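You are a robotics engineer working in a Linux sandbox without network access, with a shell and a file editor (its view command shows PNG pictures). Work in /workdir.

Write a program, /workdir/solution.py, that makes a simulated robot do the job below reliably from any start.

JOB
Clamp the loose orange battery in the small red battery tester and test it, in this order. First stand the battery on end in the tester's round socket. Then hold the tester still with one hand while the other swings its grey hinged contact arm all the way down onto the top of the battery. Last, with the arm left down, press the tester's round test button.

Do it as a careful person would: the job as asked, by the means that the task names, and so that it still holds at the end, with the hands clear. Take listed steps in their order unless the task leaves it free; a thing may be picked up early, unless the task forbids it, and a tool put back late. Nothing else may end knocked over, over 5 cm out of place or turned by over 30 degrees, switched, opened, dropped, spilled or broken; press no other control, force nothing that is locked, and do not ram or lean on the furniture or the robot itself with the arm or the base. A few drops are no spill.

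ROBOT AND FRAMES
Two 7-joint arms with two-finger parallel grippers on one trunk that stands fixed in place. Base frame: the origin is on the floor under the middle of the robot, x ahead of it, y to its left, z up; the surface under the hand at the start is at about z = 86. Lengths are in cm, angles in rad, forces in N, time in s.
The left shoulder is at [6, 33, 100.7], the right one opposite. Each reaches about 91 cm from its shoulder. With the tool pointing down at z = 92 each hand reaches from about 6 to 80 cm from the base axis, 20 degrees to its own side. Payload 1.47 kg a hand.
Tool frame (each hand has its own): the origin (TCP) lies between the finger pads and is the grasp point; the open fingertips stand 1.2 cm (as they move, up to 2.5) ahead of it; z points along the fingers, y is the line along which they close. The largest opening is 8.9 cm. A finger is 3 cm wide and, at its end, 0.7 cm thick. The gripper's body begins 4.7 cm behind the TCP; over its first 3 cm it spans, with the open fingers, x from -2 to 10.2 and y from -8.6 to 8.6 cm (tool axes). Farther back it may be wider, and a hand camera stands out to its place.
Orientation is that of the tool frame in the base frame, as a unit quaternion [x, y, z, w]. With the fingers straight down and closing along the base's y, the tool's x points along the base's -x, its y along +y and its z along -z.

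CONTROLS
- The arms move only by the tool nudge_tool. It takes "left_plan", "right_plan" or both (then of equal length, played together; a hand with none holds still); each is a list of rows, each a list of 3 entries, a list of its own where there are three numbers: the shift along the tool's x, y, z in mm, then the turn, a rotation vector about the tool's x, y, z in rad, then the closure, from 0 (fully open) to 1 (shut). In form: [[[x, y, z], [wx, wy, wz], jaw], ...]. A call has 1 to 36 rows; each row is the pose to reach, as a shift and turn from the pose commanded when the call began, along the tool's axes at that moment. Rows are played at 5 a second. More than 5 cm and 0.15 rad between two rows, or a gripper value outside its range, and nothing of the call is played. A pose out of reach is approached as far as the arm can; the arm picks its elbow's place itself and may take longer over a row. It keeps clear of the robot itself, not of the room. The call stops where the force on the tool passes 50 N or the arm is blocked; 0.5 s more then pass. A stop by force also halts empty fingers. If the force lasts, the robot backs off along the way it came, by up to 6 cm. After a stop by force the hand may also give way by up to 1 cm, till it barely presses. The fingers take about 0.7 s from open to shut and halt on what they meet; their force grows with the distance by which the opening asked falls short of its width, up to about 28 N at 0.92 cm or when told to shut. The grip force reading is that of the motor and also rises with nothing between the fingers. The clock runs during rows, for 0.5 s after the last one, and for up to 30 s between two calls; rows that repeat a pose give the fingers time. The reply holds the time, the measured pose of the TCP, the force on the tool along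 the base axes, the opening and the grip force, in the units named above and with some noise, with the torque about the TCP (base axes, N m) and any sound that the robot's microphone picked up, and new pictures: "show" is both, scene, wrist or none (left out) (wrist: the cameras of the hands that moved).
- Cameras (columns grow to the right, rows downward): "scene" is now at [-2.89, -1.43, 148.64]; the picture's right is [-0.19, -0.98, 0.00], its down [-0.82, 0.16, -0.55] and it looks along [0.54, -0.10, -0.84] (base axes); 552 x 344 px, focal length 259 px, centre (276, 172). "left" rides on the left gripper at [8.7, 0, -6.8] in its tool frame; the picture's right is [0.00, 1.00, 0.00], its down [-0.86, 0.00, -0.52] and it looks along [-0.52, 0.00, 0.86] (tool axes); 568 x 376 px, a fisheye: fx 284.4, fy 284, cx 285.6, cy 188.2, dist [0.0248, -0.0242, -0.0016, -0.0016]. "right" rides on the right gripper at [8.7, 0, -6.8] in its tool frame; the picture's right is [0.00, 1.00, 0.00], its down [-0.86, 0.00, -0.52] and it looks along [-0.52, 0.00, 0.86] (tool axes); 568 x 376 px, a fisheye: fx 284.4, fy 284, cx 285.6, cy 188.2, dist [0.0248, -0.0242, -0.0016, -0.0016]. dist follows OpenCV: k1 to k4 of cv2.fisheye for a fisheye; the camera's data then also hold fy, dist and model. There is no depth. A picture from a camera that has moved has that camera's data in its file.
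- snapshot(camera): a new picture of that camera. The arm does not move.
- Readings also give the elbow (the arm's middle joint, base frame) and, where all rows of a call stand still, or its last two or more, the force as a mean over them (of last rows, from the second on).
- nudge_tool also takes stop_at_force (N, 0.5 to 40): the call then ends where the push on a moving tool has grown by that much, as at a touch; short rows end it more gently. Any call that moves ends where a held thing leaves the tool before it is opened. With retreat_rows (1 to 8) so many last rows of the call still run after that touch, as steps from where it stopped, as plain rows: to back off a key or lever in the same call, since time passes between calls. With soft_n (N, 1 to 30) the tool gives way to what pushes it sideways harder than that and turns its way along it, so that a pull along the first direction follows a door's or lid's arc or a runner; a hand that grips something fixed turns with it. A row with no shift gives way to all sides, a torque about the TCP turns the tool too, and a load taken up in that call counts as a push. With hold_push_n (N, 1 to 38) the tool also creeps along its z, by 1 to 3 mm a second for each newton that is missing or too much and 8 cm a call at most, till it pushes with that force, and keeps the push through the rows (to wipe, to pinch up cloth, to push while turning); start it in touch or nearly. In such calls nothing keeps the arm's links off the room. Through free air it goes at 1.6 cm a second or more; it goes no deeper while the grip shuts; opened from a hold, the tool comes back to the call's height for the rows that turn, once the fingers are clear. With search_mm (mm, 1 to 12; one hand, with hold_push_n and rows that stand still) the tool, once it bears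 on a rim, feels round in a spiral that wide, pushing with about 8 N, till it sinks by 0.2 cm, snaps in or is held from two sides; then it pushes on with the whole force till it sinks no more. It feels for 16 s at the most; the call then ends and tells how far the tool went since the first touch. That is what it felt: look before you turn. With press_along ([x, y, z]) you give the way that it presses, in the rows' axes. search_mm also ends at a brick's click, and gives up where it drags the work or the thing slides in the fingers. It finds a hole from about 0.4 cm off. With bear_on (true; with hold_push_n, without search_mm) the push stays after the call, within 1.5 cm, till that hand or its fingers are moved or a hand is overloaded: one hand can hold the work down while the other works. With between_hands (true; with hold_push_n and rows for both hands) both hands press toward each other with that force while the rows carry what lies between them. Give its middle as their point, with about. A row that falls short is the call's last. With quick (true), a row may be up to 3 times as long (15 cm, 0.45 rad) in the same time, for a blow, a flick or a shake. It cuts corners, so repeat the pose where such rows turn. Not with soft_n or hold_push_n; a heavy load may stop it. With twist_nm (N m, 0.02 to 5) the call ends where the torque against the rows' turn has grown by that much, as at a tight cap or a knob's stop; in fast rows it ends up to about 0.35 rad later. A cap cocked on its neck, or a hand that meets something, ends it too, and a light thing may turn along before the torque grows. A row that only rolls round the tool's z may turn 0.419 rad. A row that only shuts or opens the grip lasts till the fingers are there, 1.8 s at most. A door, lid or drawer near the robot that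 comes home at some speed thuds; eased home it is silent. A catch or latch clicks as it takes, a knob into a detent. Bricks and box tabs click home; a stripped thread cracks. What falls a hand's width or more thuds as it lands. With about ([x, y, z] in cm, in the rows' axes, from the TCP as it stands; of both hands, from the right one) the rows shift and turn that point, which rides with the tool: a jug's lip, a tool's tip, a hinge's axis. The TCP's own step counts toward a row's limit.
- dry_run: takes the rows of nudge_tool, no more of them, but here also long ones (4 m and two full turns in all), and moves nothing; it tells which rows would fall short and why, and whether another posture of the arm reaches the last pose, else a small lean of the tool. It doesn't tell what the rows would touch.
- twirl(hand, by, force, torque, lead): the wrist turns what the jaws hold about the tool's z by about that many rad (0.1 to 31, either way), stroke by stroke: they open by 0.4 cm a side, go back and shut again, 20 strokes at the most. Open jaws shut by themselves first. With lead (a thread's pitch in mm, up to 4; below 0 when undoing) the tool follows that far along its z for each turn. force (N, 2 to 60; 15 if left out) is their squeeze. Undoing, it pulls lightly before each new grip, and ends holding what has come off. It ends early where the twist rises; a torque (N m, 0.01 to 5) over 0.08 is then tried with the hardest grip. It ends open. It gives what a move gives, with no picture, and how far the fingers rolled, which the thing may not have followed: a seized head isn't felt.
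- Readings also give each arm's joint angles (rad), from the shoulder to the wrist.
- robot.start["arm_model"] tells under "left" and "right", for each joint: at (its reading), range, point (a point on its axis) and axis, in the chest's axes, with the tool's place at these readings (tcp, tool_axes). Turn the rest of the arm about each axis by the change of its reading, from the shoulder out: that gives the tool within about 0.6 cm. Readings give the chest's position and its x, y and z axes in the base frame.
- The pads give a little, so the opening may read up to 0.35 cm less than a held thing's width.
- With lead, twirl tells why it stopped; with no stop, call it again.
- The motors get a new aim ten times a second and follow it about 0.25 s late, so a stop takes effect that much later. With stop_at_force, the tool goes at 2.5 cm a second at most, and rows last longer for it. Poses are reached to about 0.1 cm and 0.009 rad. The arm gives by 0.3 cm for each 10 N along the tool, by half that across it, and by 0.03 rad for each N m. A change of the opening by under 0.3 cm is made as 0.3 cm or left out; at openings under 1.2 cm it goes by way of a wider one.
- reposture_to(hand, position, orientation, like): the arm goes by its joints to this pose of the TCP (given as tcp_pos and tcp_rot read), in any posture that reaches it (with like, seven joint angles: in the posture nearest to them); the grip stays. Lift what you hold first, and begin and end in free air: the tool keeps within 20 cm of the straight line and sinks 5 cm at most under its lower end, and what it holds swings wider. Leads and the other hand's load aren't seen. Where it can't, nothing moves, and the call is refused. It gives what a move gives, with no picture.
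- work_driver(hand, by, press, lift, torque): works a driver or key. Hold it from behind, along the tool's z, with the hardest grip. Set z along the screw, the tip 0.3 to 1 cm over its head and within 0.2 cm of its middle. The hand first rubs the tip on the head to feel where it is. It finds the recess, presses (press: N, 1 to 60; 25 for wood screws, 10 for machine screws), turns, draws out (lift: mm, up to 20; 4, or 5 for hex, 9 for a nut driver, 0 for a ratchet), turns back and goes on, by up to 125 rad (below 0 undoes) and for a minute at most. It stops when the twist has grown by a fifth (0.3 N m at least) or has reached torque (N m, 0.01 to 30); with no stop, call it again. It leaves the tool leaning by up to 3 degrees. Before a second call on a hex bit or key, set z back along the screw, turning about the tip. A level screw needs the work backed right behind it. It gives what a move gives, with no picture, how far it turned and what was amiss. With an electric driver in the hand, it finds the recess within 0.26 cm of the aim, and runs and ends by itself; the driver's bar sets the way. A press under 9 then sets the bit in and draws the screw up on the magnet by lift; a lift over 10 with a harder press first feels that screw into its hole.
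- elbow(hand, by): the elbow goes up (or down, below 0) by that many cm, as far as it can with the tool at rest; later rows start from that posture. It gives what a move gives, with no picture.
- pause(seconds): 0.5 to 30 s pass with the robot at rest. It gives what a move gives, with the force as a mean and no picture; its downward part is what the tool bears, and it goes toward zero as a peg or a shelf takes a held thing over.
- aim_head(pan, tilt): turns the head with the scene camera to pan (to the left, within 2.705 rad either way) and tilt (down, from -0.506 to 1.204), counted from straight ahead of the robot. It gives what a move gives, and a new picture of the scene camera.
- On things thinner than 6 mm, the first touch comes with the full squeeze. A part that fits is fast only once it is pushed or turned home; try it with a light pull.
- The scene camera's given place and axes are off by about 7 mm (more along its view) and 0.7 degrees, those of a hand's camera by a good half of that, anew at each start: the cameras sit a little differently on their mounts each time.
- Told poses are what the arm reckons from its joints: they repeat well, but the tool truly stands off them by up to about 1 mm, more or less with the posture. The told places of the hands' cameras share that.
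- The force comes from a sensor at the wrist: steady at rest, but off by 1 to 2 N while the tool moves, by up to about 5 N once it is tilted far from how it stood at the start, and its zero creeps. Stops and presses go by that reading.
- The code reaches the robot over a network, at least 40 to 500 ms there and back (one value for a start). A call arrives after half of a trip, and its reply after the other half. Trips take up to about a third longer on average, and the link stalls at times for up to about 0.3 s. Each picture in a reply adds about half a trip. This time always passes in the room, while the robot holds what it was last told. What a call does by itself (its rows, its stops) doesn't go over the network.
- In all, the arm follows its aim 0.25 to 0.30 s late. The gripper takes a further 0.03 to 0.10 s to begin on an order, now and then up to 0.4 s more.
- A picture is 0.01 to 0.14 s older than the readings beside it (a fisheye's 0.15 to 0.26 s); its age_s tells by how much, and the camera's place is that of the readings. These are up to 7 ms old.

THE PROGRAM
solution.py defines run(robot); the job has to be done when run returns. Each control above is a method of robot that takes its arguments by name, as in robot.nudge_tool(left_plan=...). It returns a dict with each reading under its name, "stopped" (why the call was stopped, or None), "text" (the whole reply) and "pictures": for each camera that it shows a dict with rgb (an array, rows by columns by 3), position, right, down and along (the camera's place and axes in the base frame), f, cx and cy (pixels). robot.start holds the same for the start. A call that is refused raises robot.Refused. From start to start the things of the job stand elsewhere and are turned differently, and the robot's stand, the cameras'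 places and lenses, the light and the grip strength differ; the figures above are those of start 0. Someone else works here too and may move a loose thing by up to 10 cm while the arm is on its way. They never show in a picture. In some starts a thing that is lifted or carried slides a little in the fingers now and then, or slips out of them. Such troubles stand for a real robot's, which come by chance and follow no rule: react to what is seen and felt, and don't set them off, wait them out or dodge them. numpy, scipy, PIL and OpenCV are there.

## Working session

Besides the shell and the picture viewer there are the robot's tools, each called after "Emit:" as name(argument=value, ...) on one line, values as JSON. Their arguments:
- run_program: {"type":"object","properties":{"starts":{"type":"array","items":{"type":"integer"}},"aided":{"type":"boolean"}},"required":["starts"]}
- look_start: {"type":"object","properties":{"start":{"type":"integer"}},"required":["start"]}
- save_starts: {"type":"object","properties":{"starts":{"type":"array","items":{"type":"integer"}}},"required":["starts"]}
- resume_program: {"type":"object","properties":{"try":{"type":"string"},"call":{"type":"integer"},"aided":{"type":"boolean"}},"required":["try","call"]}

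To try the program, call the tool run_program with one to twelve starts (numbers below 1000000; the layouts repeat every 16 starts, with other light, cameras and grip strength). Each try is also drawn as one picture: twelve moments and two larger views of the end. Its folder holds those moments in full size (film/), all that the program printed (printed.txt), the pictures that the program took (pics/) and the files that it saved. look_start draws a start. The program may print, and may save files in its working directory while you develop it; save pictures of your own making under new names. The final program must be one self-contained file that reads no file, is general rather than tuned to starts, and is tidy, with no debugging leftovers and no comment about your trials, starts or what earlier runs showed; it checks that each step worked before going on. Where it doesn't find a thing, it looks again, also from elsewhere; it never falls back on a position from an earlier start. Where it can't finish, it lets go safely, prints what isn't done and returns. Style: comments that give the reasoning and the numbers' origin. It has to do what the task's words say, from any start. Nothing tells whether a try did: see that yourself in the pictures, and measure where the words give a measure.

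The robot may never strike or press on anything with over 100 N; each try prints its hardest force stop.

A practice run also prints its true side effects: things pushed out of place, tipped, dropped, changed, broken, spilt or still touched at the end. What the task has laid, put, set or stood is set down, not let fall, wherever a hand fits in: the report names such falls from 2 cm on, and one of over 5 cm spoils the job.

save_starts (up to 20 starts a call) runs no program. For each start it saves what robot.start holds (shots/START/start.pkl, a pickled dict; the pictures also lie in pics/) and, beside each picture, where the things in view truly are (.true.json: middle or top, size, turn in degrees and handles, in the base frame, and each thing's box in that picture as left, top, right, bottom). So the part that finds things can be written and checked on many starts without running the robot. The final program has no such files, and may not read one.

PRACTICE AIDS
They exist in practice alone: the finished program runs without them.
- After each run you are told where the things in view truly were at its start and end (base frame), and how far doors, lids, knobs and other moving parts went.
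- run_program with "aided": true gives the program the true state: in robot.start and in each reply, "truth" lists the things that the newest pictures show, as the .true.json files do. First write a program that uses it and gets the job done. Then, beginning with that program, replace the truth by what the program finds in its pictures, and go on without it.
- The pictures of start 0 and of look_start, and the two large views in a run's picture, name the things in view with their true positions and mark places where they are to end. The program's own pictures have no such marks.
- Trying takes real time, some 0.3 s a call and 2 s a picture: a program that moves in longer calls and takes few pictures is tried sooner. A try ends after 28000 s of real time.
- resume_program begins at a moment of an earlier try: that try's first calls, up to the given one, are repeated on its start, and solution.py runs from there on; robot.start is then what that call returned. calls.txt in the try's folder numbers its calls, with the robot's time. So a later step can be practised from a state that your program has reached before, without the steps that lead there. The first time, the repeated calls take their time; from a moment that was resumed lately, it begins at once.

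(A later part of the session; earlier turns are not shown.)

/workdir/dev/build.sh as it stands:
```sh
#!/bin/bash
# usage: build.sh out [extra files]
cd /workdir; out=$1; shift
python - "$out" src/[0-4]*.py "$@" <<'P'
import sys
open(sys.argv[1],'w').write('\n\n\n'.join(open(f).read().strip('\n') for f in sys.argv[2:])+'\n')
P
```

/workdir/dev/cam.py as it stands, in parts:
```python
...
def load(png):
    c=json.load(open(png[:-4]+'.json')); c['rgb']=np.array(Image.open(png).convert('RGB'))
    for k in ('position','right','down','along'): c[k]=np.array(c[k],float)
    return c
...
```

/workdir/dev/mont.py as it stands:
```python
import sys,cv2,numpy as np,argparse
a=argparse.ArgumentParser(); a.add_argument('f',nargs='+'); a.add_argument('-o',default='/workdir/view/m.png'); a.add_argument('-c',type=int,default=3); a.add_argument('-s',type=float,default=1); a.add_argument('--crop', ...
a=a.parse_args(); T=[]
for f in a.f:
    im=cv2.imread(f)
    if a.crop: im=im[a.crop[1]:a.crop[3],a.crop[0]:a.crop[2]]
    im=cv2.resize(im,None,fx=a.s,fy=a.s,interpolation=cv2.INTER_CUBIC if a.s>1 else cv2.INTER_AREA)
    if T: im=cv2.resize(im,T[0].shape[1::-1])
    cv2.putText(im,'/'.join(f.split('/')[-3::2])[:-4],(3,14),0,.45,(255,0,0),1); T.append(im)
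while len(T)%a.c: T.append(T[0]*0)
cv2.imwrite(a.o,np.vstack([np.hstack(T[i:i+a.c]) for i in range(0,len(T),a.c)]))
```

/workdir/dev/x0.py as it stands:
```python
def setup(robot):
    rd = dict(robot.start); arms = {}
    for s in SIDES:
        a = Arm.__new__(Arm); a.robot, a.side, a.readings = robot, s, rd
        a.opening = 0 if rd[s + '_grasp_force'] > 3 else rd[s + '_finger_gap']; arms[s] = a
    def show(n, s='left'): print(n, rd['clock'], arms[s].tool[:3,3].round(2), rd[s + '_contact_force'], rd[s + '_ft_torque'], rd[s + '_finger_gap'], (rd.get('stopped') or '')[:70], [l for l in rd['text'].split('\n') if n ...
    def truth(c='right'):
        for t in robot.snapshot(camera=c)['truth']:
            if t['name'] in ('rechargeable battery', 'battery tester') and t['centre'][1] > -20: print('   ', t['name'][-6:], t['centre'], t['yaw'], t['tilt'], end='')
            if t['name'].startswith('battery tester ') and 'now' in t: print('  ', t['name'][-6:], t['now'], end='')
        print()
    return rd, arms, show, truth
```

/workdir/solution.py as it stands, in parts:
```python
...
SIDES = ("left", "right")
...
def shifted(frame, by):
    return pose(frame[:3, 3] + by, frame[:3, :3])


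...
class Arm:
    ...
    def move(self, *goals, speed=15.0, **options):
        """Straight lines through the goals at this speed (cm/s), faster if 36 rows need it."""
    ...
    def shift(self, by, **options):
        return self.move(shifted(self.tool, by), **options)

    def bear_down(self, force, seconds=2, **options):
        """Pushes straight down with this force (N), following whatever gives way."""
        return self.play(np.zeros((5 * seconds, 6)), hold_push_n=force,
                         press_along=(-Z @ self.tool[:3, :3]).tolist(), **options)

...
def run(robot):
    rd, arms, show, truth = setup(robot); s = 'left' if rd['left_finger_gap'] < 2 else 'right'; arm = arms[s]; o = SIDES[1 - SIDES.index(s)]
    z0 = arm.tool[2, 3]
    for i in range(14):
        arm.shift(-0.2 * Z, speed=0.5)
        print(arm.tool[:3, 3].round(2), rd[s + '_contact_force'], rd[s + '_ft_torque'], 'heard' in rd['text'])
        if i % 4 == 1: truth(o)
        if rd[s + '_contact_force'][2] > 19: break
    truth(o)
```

Emit:
resume_program(try="006_start1", call=43, aided=true)

```text
start 1: the program ran to its end; ended at 72 s after 19 calls; force stops 0; side effects: cell is still touched; picture: runs/012_start1/film.png
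truly, at the start (base frame, cm): rechargeable battery middle [37.5, 12.0, 86.7], turned -90.0 degrees; tester slot top [50.1, -1.2, 87.9], turned -166.0 degrees; battery tester middle [46.9, -2.9, 90.2], turned -166.0 degrees; battery tester contact arm middle [50.6, -3.4, 95.6], turned to 95.0 degrees (shut 0.0, open 95.0); battery tester test button middle [44.6, -1.9, 87.7], slid to -0.0 (shut 0.0, open 0.2); rechargeable battery middle [34.5, -25.0, 86.7], turned -90.0 degrees; rolled socks middle [53.5, -37.0, 88.3]; checked tea towel middle [62.7, 24.8, 86.1], its own corners [[50.5, 37.3, 86.1], [50.0, 13.5, 86.1], [74.1, 12.8, 86.1], [74.6, 36.7, 86.1]], 100% lying open; rolled socks middle [62.5, -37.0, 88.6]; middle bench drawer middle [42.2, -8.3, 72.2], slid to 0.0 (shut 0.0, open 32.8)
truly, at the end (base frame, cm): rechargeable battery middle [50.1, -1.3, 90.5], turned -74.0 degrees; tester slot top [50.1, -1.3, 87.9], turned -166.0 degrees; battery tester middle [46.9, -2.9, 90.2], turned -166.0 degrees; battery tester contact arm middle [50.7, -3.5, 95.6], turned to 95.0 degrees (shut 0.0, open 95.0); battery tester test button middle [44.6, -2.0, 87.7], slid to -0.0 (shut 0.0, open 0.2); middle bench drawer middle [42.2, -8.3, 72.2], slid to 0.0 (shut 0.0, open 32.8); checked tea towel middle [62.7, 24.8, 86.1], its own corners [[50.5, 37.3, 86.1], [50.0, 13.5, 86.1], [74.1, 12.8, 86.1], [74.6, 36.7, 86.1]], 100% lying open; rechargeable battery middle [34.5, -25.0, 86.7], turned -90.0 degrees; battery charger power switch middle [77.5, -11.5, 88.4], slid to 0.0 (shut 0.0, open 1.2); battery charger fast switch middle [77.5, -22.5, 88.4], slid to 0.0 (shut 0.0, open 1.2); battery charger middle [81.0, -17.0, 89.7], turned -90.0 degrees; rolled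 socks middle [53.5, -37.0, 88.3]; wind-up lantern crank middle [89.0, 3.5, 89.5], turned to -0.0 degrees (shut 0.0, open 360.0); wind-up lantern middle [89.0, 10.0, 98.3], turned -90.0 degrees; rolled socks middle [62.5, -37.0, 88.6]; battery charger contact arm middle [86.2, -17.0, 95.4], turned to 95.0 degrees (shut 0.0, open 95.0)
truly, parts that move: battery tester contact arm turns from 0 (shut) to 95 (open) degrees: 95 at the start, 95 to 95 on the way, 95 at the end; battery tester test button slides from 0 (shut) to 2 (open) mm: -0 at the start, -0 to -0 on the way, -0 at the end; middle bench drawer slides from 0 (shut) to 328 (open) mm: 0 at the start, 0 to 0 on the way, 0 at the end; battery charger power switch slides from 0 (shut) to 12 (open) mm: 0 at the start, 0 to 0 on the way, 0 at the end; battery charger fast switch slides from 0 (shut) to 12 (open) mm: 0 at the start, 0 to 0 on the way, 0 at the end; wind-up lantern crank turns from 0 (shut) to 360 (open) degrees: -0 at the start, -0 to -0 on the way, -0 at the end; battery charger contact arm turns from 0 (shut) to 95 (open) degrees: 95 at the start, 95 to 95 on the way, 95 at the end
[50.09  0.81 94.68] [0.4, -0.2, -0.1] [0.05, 0.04, -0.03] False
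[50.09  0.83 94.54] [-0.3, 0.2, 1.7] [0.03, 0.02, -0.01] False
    attery [50.1, -1.3, 92.2] -74.0 1    tester [46.9, -2.9, 90.2] -166.0 0   ct arm 95.0   button -0.0
[50.1   0.83 94.41] [-0.4, 0.2, 3.1] [-0.03, 0.03, -0.02] False
[50.08  0.84 94.25] [-0.9, 0.3, 4.5] [-0.02, 0.03, -0.02] False
[50.11  0.84 94.19] [-1.3, 0.5, 5.2] [-0.01, 0.04, -0.02] False
[50.08  0.87 94.08] [-2.0, 0.9, 6.7] [-0.04, 0.07, -0.03] False
    attery [50.1, -1.2, 91.7] -74.0 1    tester [46.9, -2.9, 90.2] -166.0 0   ct arm 95.0   button -0.0
[50.09  0.85 93.94] [-2.0, 1.0, 8.1] [-0.07, 0.11, -0.06] False
[50.12  0.86 93.75] [-2.7, 0.8, 8.6] [-0.08, 0.06, -0.03] False
[50.09  0.85 93.54] [-2.9, 1.0, 8.8] [-0.06, 0.07, -0.03] False
[50.12  0.85 93.37] [-2.9, 1.0, 8.6] [-0.09, 0.06, -0.03] False
    attery [50.1, -1.2, 91.0] -74.0 1    tester [46.9, -2.9, 90.2] -166.0 0   ct arm 95.0   button -0.0
[50.13  0.88 93.11] [-2.7, 1.4, 8.6] [-0.13, 0.11, -0.07] False
[50.11  0.84 92.95] [-2.5, 0.8, 8.5] [-0.1, 0.12, -0.07] False
[50.15  0.85 92.88] [-3.6, 1.1, 10.5] [-0.1, 0.09, -0.04] False
[50.15  0.85 92.87] [-3.1, 1.4, 13.2] [-0.16, 0.11, -0.07] False
    attery [50.1, -1.3, 90.5] -74.0 1    tester [46.9, -2.9, 90.2] -166.0 0   ct arm 95.0   button -0.0
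    attery [50.1, -1.3, 90.5] -74.0 1    tester [46.9, -2.9, 90.2] -166.0 0   ct arm 95.0   button -0.0
```

```bash
cd /workdir; cat > dev/x1.py <<'E'
def run(robot):
    rd, arms, show, truth = setup(robot); s = 'left' if rd['left_finger_gap'] < 2 else 'right'; arm = arms[s]; o = SIDES[1 - SIDES.index(s)]
    t0 = arm.tool; print(t0[:3, 3])
    for r in (0.35, 0.25, 0.18, 0.12):
        for d in (X, Y, -X, -Y):
            arm.move(shifted(t0, r * d + 0.1 * Z), speed=1)
            arm.move(shifted(t0, r * d - 1.0 * Z), speed=0.5, stop_at_force=12)
            print(r, (arm.tool - t0)[:3, 3].round(2), rd[s + '_contact_force'], (rd['stopped'] or '')[:18])
            if (arm.tool - t0)[2, 3] < -0.75: truth(o); return
            arm.shift(0.5 * Z)
        truth(o)
E
dev/build.sh solution.py dev/x0.py dev/x1.py
```

```text
(no output)
```

Emit:
resume_program(try="010_start3", call=40, aided=true)

```text
start 3: the program ran to its end; ended at 143 s after 52 calls; force stops 0; side effects: cell is still touched; picture: runs/013_start3/film.png
truly, at the start (base frame, cm): rechargeable battery middle [37.5, 2.0, 86.7], turned -90.0 degrees; tester slot top [44.2, 3.8, 87.9], turned -78.0 degrees; battery tester middle [45.6, 0.5, 90.2], turned -78.0 degrees; battery tester contact arm middle [46.4, 4.3, 95.6], turned to 95.0 degrees (shut 0.0, open 95.0); battery tester test button middle [44.7, -1.7, 87.7], slid to -0.0 (shut 0.0, open 0.2); rechargeable battery middle [34.5, -35.0, 86.7], turned -90.0 degrees; checked tea towel middle [62.7, 14.8, 86.1], its own corners [[50.5, 27.3, 86.1], [50.0, 3.5, 86.1], [74.1, 2.8, 86.1], [74.6, 26.7, 86.1]], 100% lying open
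truly, at the end (base frame, cm): rechargeable battery middle [44.1, 3.7, 92.3], turned 22.0 degrees; tester slot top [44.3, 4.0, 87.9], turned -78.0 degrees; battery tester middle [45.7, 0.7, 90.2], turned -78.0 degrees; battery tester contact arm middle [46.5, 4.4, 95.6], turned to 95.0 degrees (shut 0.0, open 95.0); battery tester test button middle [44.7, -1.6, 87.7], slid to -0.0 (shut 0.0, open 0.2); checked tea towel middle [62.7, 14.8, 86.1], its own corners [[50.5, 27.3, 86.1], [50.0, 3.5, 86.1], [74.1, 2.8, 86.1], [74.6, 26.7, 86.1]], 100% lying open; middle bench drawer middle [42.2, -18.3, 72.2], slid to 0.0 (shut 0.0, open 32.8); left bench drawer middle [42.2, 32.4, 72.1], slid to 0.0 (shut 0.0, open 32.8); green towel middle [62.6, 44.9, 86.3], its own corners [[49.2, 59.5, 86.3], [48.9, 31.5, 86.3], [75.2, 30.7, 86.3], [75.5, 58.7, 86.3]], 100% lying open; rechargeable battery middle [34.5, -35.0, 86.7], turned -90.0 degrees; wind-up lantern power switch middle [83.6, 2.8, 89.0], slid to -0.0 (shut 0.0, open 1.2); battery charger power switch middle [77.5, -21.5, 88.4], slid to 0.0 (shut 0.0, open 1.2)
truly, parts that move: battery tester contact arm turns from 0 (shut) to 95 (open) degrees: 95 at the start, 95 to 95 on the way, 95 at the end; battery tester test button slides from 0 (shut) to 2 (open) mm: -0 at the start, -0 to -0 on the way, -0 at the end; middle bench drawer slides from 0 (shut) to 328 (open) mm: 0 at the start, 0 to 0 on the way, 0 at the end; left bench drawer slides from 0 (shut) to 328 (open) mm: 0 at the start, 0 to 0 on the way, 0 at the end; wind-up lantern power switch slides from 0 (shut) to 12 (open) mm: -0 at the start, -0 to -0 on the way, -0 at the end; battery charger power switch slides from 0 (shut) to 12 (open) mm: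 0 at the start, 0 to 0 on the way, 0 at the end
[42.15  3.49 95.03]
0.35 [ 0.42  0.1  -0.38] [-1.8, -1.6, 8.5] 
0.35 [ 0.03  0.38 -0.37] [-1.9, -2.0, 8.7] 
0.35 [-0.38  0.09 -0.35] [-1.9, -1.9, 8.9] 
0.35 [ 0.09 -0.26 -0.37] [-1.1, -2.7, 8.6] 
    attery [44.3, 3.6, 92.3] 23.0 0    tester [45.7, 0.6, 90.2] -78.0 0   ct arm 95.0   button -0.0
0.25 [ 0.29  0.1  -0.39] [-1.8, -1.9, 8.7] 
0.25 [ 0.07  0.42 -0.38] [-1.4, -2.4, 8.9] 
0.25 [-0.2   0.07 -0.38] [-2.0, -2.6, 8.7] 
0.25 [-0.01 -0.17 -0.37] [-2.1, -2.0, 8.4] 
    attery [44.2, 3.6, 92.3] 23.0 1    tester [45.7, 0.7, 90.2] -78.0 0   ct arm 95.0   button -0.0
0.18 [ 0.18  0.09 -0.39] [-1.2, -1.2, 8.4] 
0.18 [ 0.03  0.25 -0.4 ] [-0.5, -1.4, 8.3] 
0.18 [-0.12  0.08 -0.38] [-1.4, -2.5, 8.8] 
0.18 [ 0.05 -0.11 -0.38] [-1.8, -2.4, 8.7] 
    attery [44.2, 3.7, 92.3] 22.0 1    tester [45.7, 0.7, 90.2] -78.0 0   ct arm 95.0   button -0.0
0.12 [ 0.21  0.07 -0.36] [-1.4, -1.4, 7.6] 
0.12 [ 0.13  0.15 -0.41] [-1.3, -2.4, 8.4] 
0.12 [-0.09  0.08 -0.38] [-1.4, -1.1, 6.7] 
0.12 [ 0.05 -0.05 -0.39] [-0.9, -2.2, 8.3] 
    attery [44.1, 3.7, 92.3] 22.0 2    tester [45.7, 0.7, 90.2] -78.0 0   ct arm 95.0   button -0.0
```

```bash
cd /workdir; cat > dev/x1.py <<'E'
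def run(robot):
    rd, arms, show, truth = setup(robot); s = 'left'; arm = arms[s]
    arm.shift(0.5 * Z, speed=2); arm.shift(np.array([-0.9, 1.0, 0]), speed=2); truth(s)
    for f in (5, 10, 15, 20, 25, 30, 35, 38):
        arm.bear_down(f, 3); show(f, s); truth(s)
    arm.shift(4 * Z, speed=3); show('up', s); truth(s); truth('right')
E
dev/build.sh solution.py dev/x0.py dev/x1.py
```

```text
(no output)
```

Emit:
resume_program(try="010_start2", call=68, aided=true)

```text
start 2: the program ran to its end; ended at 184 s after 22 calls; force stops 0; side effects: tester is still touched; picture: runs/014_start2/film.png
truly, at the start (base frame, cm): rechargeable battery middle [37.5, 2.0, 86.7], turned -90.0 degrees; tester slot top [43.9, -3.1, 87.9], turned -141.0 degrees; battery tester middle [41.7, -5.9, 90.2], turned -141.0 degrees; battery tester contact arm middle [45.3, -4.9, 95.6], turned to 95.0 degrees (shut 0.0, open 95.0); battery tester test button middle [39.2, -6.0, 87.7], slid to -0.0 (shut 0.0, open 0.2); rechargeable battery middle [34.5, -35.0, 86.7], turned -90.0 degrees; checked tea towel middle [62.7, 14.8, 86.1], its own corners [[50.5, 27.3, 86.1], [50.0, 3.5, 86.1], [74.1, 2.8, 86.1], [74.6, 26.7, 86.1]], 100% lying open; rolled socks middle [53.5, -47.0, 88.3]; middle bench drawer middle [42.2, -18.3, 72.2], slid to 0.0 (shut 0.0, open 32.8)
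truly, at the end (base frame, cm): rechargeable battery middle [43.9, -3.2, 90.5], turned -33.0 degrees; tester slot top [43.9, -3.2, 88.0], turned -143.0 degrees; battery tester middle [41.6, -5.9, 90.3], turned -143.0 degrees; battery tester contact arm middle [43.7, -2.9, 93.5], turned to 4.8 degrees (shut 0.0, open 95.0); battery tester test button middle [39.1, -6.0, 87.7], slid to -0.0 (shut 0.0, open 0.2); middle bench drawer middle [42.2, -18.3, 72.2], slid to 0.0 (shut 0.0, open 32.8); rechargeable battery middle [34.5, -35.0, 86.7], turned -90.0 degrees; checked tea towel middle [62.7, 14.8, 86.1], its own corners [[50.5, 27.3, 86.1], [50.0, 3.5, 86.1], [74.1, 2.8, 86.1], [74.6, 26.7, 86.1]], 100% lying open; rolled socks middle [53.5, -47.0, 88.3]; battery charger power switch middle [77.5, -21.5, 88.4], slid to 0.0 (shut 0.0, open 1.2); wind-up lantern power switch middle [83.6, 2.8, 89.0], slid to -0.0 (shut 0.0, open 1.2); left bench drawer middle [42.2, 32.4, 72.1], slid to 0.0 (shut 0.0, open 32.8); rolled socks middle [62.5, -47.0, 88.6]; battery charger fast switch middle [77.5, -32.5, 88.4], slid to 0.0 (shut 0.0, open 1.2)
truly, parts that move: battery tester contact arm turns from 0 (shut) to 95 (open) degrees: 95 at the start, 2.8 to 95 on the way, 4.8 at the end; battery tester test button slides from 0 (shut) to 2 (open) mm: -0 at the start, -0 to -0 on the way, -0 at the end; middle bench drawer slides from 0 (shut) to 328 (open) mm: 0 at the start, 0 to 0 on the way, 0 at the end; battery charger power switch slides from 0 (shut) to 12 (open) mm: 0 at the start, 0 to 0 on the way, 0 at the end; wind-up lantern power switch slides from 0 (shut) to 12 (open) mm: -0 at the start, -0 to -0 on the way, -0 at the end; left bench drawer slides from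 0 (shut) to 328 (open) mm: 0 at the start, 0 to 0 on the way, 0 at the end; wind-up lantern crank turns from 0 (shut) to 360 (open) degrees: -0 at the start, -0 to -0 on the way, -0 at the end; clothes peg jaw turns from 0 (shut) to 17 (open) degrees: -0 at the start, -0 to -0 on the way, -0 at the end
    attery [43.9, -3.1, 90.5] -33.0 2    tester [41.6, -5.9, 90.3] -143.0 0   ct arm 4.8   button -0.0
5 147.0 [42.41 -1.77 96.59] [-0.4, 0.8, 5.1] [0.12, 0.14, -0.04] 0.0  []
    attery [43.9, -3.1, 90.5] -33.0 2    tester [41.6, -5.9, 90.2] -143.0 0   ct arm 3.7   button -0.0
10 151.6 [42.42 -1.78 96.56] [-0.7, 1.6, 10.3] [0.16, 0.13, -0.03] 0.0  []
    attery [43.9, -3.2, 90.5] -33.0 2    tester [41.6, -5.9, 90.2] -143.0 0   ct arm 3.5   button -0.0
15 156.4 [42.44 -1.79 96.54] [-2.4, 3.0, 15.6] [0.24, 0.2, -0.05] 0.0  []
    attery [44.0, -3.2, 90.5] -33.0 2    tester [41.6, -6.0, 90.2] -143.0 0   ct arm 3.4   button -0.0
20 161.1 [42.47 -1.81 96.52] [-4.3, 4.5, 21.3] [0.29, 0.23, -0.03] 0.0  []
    attery [44.0, -3.2, 90.5] -33.0 1    tester [41.6, -6.0, 90.2] -143.0 0   ct arm 3.2   button -0.0
25 165.9 [42.51 -1.84 96.5 ] [-5.2, 5.3, 24.7] [0.36, 0.28, -0.04] 0.0  []
    attery [44.0, -3.2, 90.5] -33.0 1    tester [41.7, -6.0, 90.2] -143.0 0   ct arm 3.1   button -0.0
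30 170.5 [42.51 -1.85 96.48] [-5.1, 5.6, 29.4] [0.38, 0.25, -0.02] 0.0  []
    attery [44.0, -3.3, 90.5] -34.0 1    tester [41.7, -6.0, 90.2] -143.0 0   ct arm 3.0   button -0.0
35 175.1 [42.54 -1.87 96.46] [-6.5, 5.3, 34.4] [0.39, 0.3, -0.03] 0.0  []
    attery [44.1, -3.3, 90.5] -34.0 1    tester [41.7, -6.0, 90.2] -144.0 0   ct arm 2.9   button -0.0
38 179.8 [42.57 -1.88 96.46] [-5.4, 4.9, 36.9] [0.4, 0.27, -0.03] 0.0  []
    attery [44.1, -3.3, 90.5] -34.0 1    tester [41.7, -6.1, 90.2] -144.0 0   ct arm 2.8   button -0.0
up 182.7 [42.42 -1.75 98.24] [0.4, -0.3, 0.1] [0.06, 0.07, -0.03] 0.0  []
    attery [43.9, -3.1, 90.5] -33.0 0    tester [41.6, -5.9, 90.3] -143.0 0   ct arm 4.8   button -0.0
    attery [43.9, -3.2, 90.5] -33.0 0    tester [41.6, -5.9, 90.3] -143.0 0   ct arm 4.8   button -0.0
```

```bash
cd /workdir; python dev/mont.py $(ls runs/010_start1/pics/*.png | tail -6) $(ls runs/014_start2/pics/*.png | tail -2) $(ls runs/010_start2/pics/*.png | tail -3 | head -1) -c 3 -s 1.0
```

```text
(no output)
```

View /workdir/view/m.png

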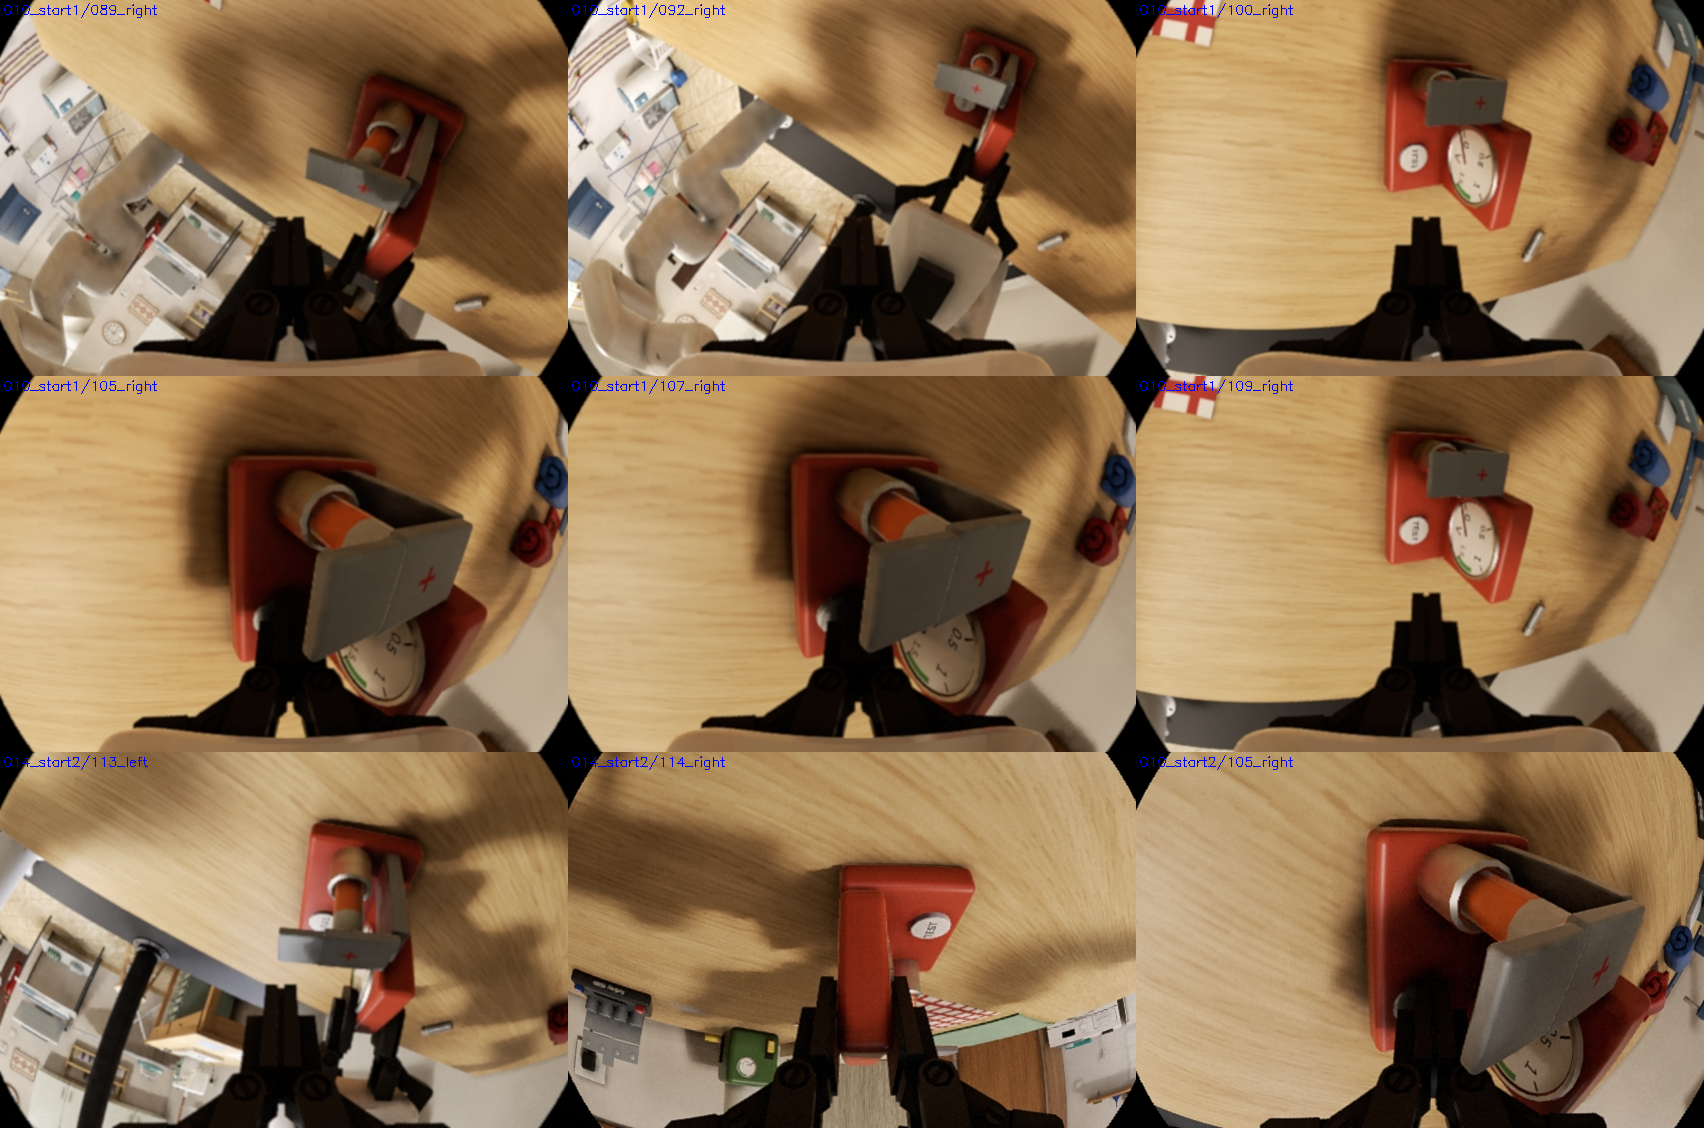

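View /workdir/runs/010_start2/film.png

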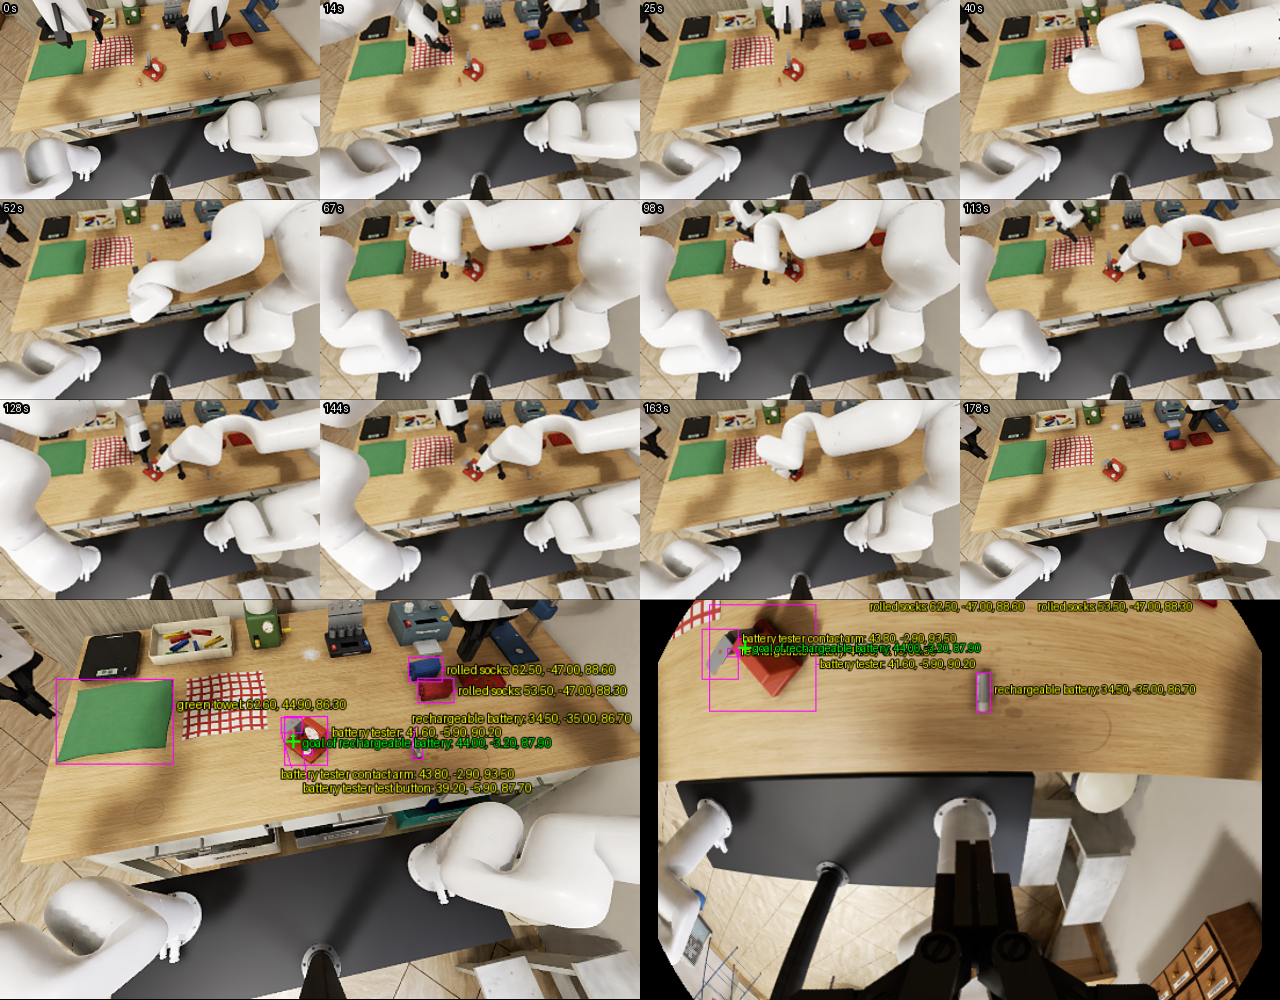

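```bash
cd /workdir; for s in 1 2 3; do echo == $s; grep -E '^   (tester|cell)' runs/010_start$s/trace.txt | sed 's/\[.*//; s/   tester/T/; s/   cell/C/; s/True //; s/score //' | tr -s ' ' | tr '\n' '|'; echo; done; cat dev/t2.py dev/cam.py; sed -n 1,40p dev/t1.py; python - <<'E'
import json,glob
print([[t['yaw'] for t in json.load(open(glob.glob(f'/workdir/shots/{s}/pics/*left*.true.json')[0]))['things'] if t['name']=='battery tester'] for s in range(16)])
E
nproc
```

```text
== 1
T l 0.92/159 |T r 0.78/119 |C l 0.90 1.00/60 |C r 0.86 0.98/59 |T l 0.92/121 |C l 0.48 1.00/35 |T l 0.95/158 |C l 0.54 0.93/56 |T r 0.96/132 |C r False 0.28 |T r 0.94/168 |C r False 0.25 |T l 0.93/161 |C l 0.80 0.98/59 |T l 0.94/153 |C l 0.74 0.97/58 |T r 0.94/132 |T r 0.90/129 |C r 0.66 0.97/35 |T l 0.90/160 |C l False 0.41/16 |T r 0.90/129 |C r 0.61 1.00/36 |T l 0.93/153 |C l 0.64/25 |T l 0.85/112 MOVED |T l 0.78/53 |T r False 0.55/44 0.53/42 0.53/42 0.53/42 0.55/44 0.10/13 |T r 0.89/137 |
== 2
T l 0.92/172 |T r 0.96/144 |C l 0.63 0.93/56 |C r 0.91 0.98/59 |T l 0.95/131 |C l 0.99 1.00/60 |T l 0.93/154 |C l 0.62 1.00/60 |T r 0.96/131 |C r 0.99 1.00/60 |T r 0.90/161 |C r 0.86 1.00/60 |T r 0.94/150 |C r 1.00 0.83/50 |T r 0.91/156 |C r 0.99 0.92/55 |T l 0.78/124 |T l 0.76/113 |C l 0.61 0.92/33 |T r 0.93/155 |C r 0.82/32 |T l 0.65/94 0.65/94 0.65/94 |C l 0.62 0.72/26 |T r 0.90/141 |C r 0.88/35 |T r 0.78/135 MOVED |T r 0.87/104 |T l 0.72/82 0.72/82 0.72/82 0.72/82 0.73/85 0.73/85 |T r 0.91/139 |
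== 3
T l 0.96/137 |T r 0.95/164 |C l 0.71 0.77/46 |C r 0.95 1.00/60 |T l 0.98/133 |C l 0.96 1.00/60 |T l 0.96/159 |C l 0.83 0.98/59 |T r 0.94/124 |C r 0.95 1.00/60 |T r 0.96/159 |C r 0.80 0.98/59 |T r 0.86/158 |C r 0.97 0.87/52 |T r 0.85/140 |C r 0.95 0.90/54 |T l 0.89/140 |T l 0.85/135 |C l 0.74 1.00/36 |T r 0.94/161 |C r 0.75/30 |T l 0.79/125 |C l 0.71 0.91/32 |T r 0.96/152 |C r 0.68/27 |T r 0.94/121 MOVED |T r 0.88/69 |T l 0.76/104 |T l 0.84/127 |
from cam import *
import S,time,sys
class R:
    Refused=Exception
for s in range(16):
    R.start=pickle.load(open(f'/workdir/shots/{s}/start.pkl','rb')); t=truth(s); t0=time.time()
    print('==',s,t['battery tester']['centre'],t['battery tester']['yaw'],t['rechargeable battery']['centre'])
    j=S.Job(R); j.release_cell(); j.find_tester(); t1=time.time(); p=j.plan_carry()
    print(p and [(w.side,round(w.cost,1)) for w in p],p and S.room_beside_tester(j.scene,p[0].poses[-1],2.2).round(2),round(t1-t0,1),round(time.time()-t1,1))
import numpy as np, json, pickle, cv2
from PIL import Image
def project(c,P):
    P=np.asarray(P,float); d=P-np.asarray(c['position'])
    x=d@np.asarray(c['right']);y=d@np.asarray(c['down']);z=d@np.asarray(c['along'])
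    if c.get('model')=='fisheye':
        r=np.hypot(x,y);th=np.arctan2(r,z);k=c['dist']
        td=th*(1+k[0]*th**2+k[1]*th**4+k[2]*th**6+k[3]*th**8)
        s=td/np.maximum(r,1e-9)
        return np.stack([c['f']*x*s+c['cx'],c['fy']*y*s+c['cy']],-1)
    return np.stack([c['f']*x/z+c['cx'],c.get('fy',c['f'])*y/z+c['cy']],-1)
def load(png):
    c=json.load(open(png[:-4]+'.json')); c['rgb']=np.array(Image.open(png).convert('RGB'))
    for k in ('position','right','down','along'): c[k]=np.array(c[k],float)
    return c
def truth(s):
    out={}
    for c in ['scene','left','right']:
        for t in json.load(open(f'/workdir/shots/{s}/pics/000_{c}.true.json'))['things']:
            out.setdefault(t['name'],t)
    return out
from cam import *
import S,time,glob
np.set_printoptions(precision=2,suppress=True,linewidth=200)
def overlay(sc,v,rgb,size=500,cell=False,half=None):
    e=sc.eye(v); p,n,l=S.tester_edges(S.into(sc.tester,e[:3,3]),sc.lever); px=v.project(e,S.out_of(sc.tester,p))
    c=(px.min(0)+px.max(0))/2; h=np.ptp(px,axis=0).max()/2+8
    if cell:
        p,n=S.cell_edges(S.into(sc.cell,e[:3,3])); q=v.project(e,S.out_of(sc.cell,p)); px=np.r_[px,q]; c=q.mean(0); h=np.ptp(q,axis=0).max()*.9
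    k=size/2/h; M=np.array([[k,0,size/2-k*c[0]],[0,k,size/2-k*c[1]]])
    im=cv2.warpAffine(rgb,M,(size,size),flags=cv2.INTER_CUBIC)
    for q in px@M[:,:2].T+M[:,2]: cv2.circle(im,tuple(np.round(q*8).astype(int).tolist()),8,(0,255,255),-1,cv2.LINE_AA,3)
    return im
def grid(T,c,f='/workdir/view/m.png'):
    T=list(T)
    while len(T)%c: T.append(T[0]*0)
    Image.fromarray(np.vstack([np.hstack(T[i:i+c]) for i in range(0,len(T),c)])).save(f)
if __name__=='__main__':
    sc=S.Scene(); T=[]
    for k in (3,6,9,11,14,17,19,22,24):
        p=load(f'/workdir/runs/002_start0/pics/{k:03d}_left.png'); t=time.time(); v=S.View('left',p); sc.posture_changed('left',1)
        ok=sc.see_tester(v); print(k,ok,ok and (round(sc.last.share,2),sc.last.count,sc.moved),sc.state[:3],np.degrees(sc.state[3:4]),sc.state[9:12],np.degrees(sc.state[12:15]),sc.state[21:24],round(time.time()-t,2))
        T.append(overlay(sc,v,p['rgb'],420))
    grid([T[i] for i in (0,2,3,5,6,8)],3)
[[-167.0], [-166.0], [-141.0], [-78.0], [-15.0], [112.0], [41.0], [176.0], [-137.0], [83.0], [-32.0], [138.0], [-149.0], [2.0], [-38.0], [-11.0]]
2
```

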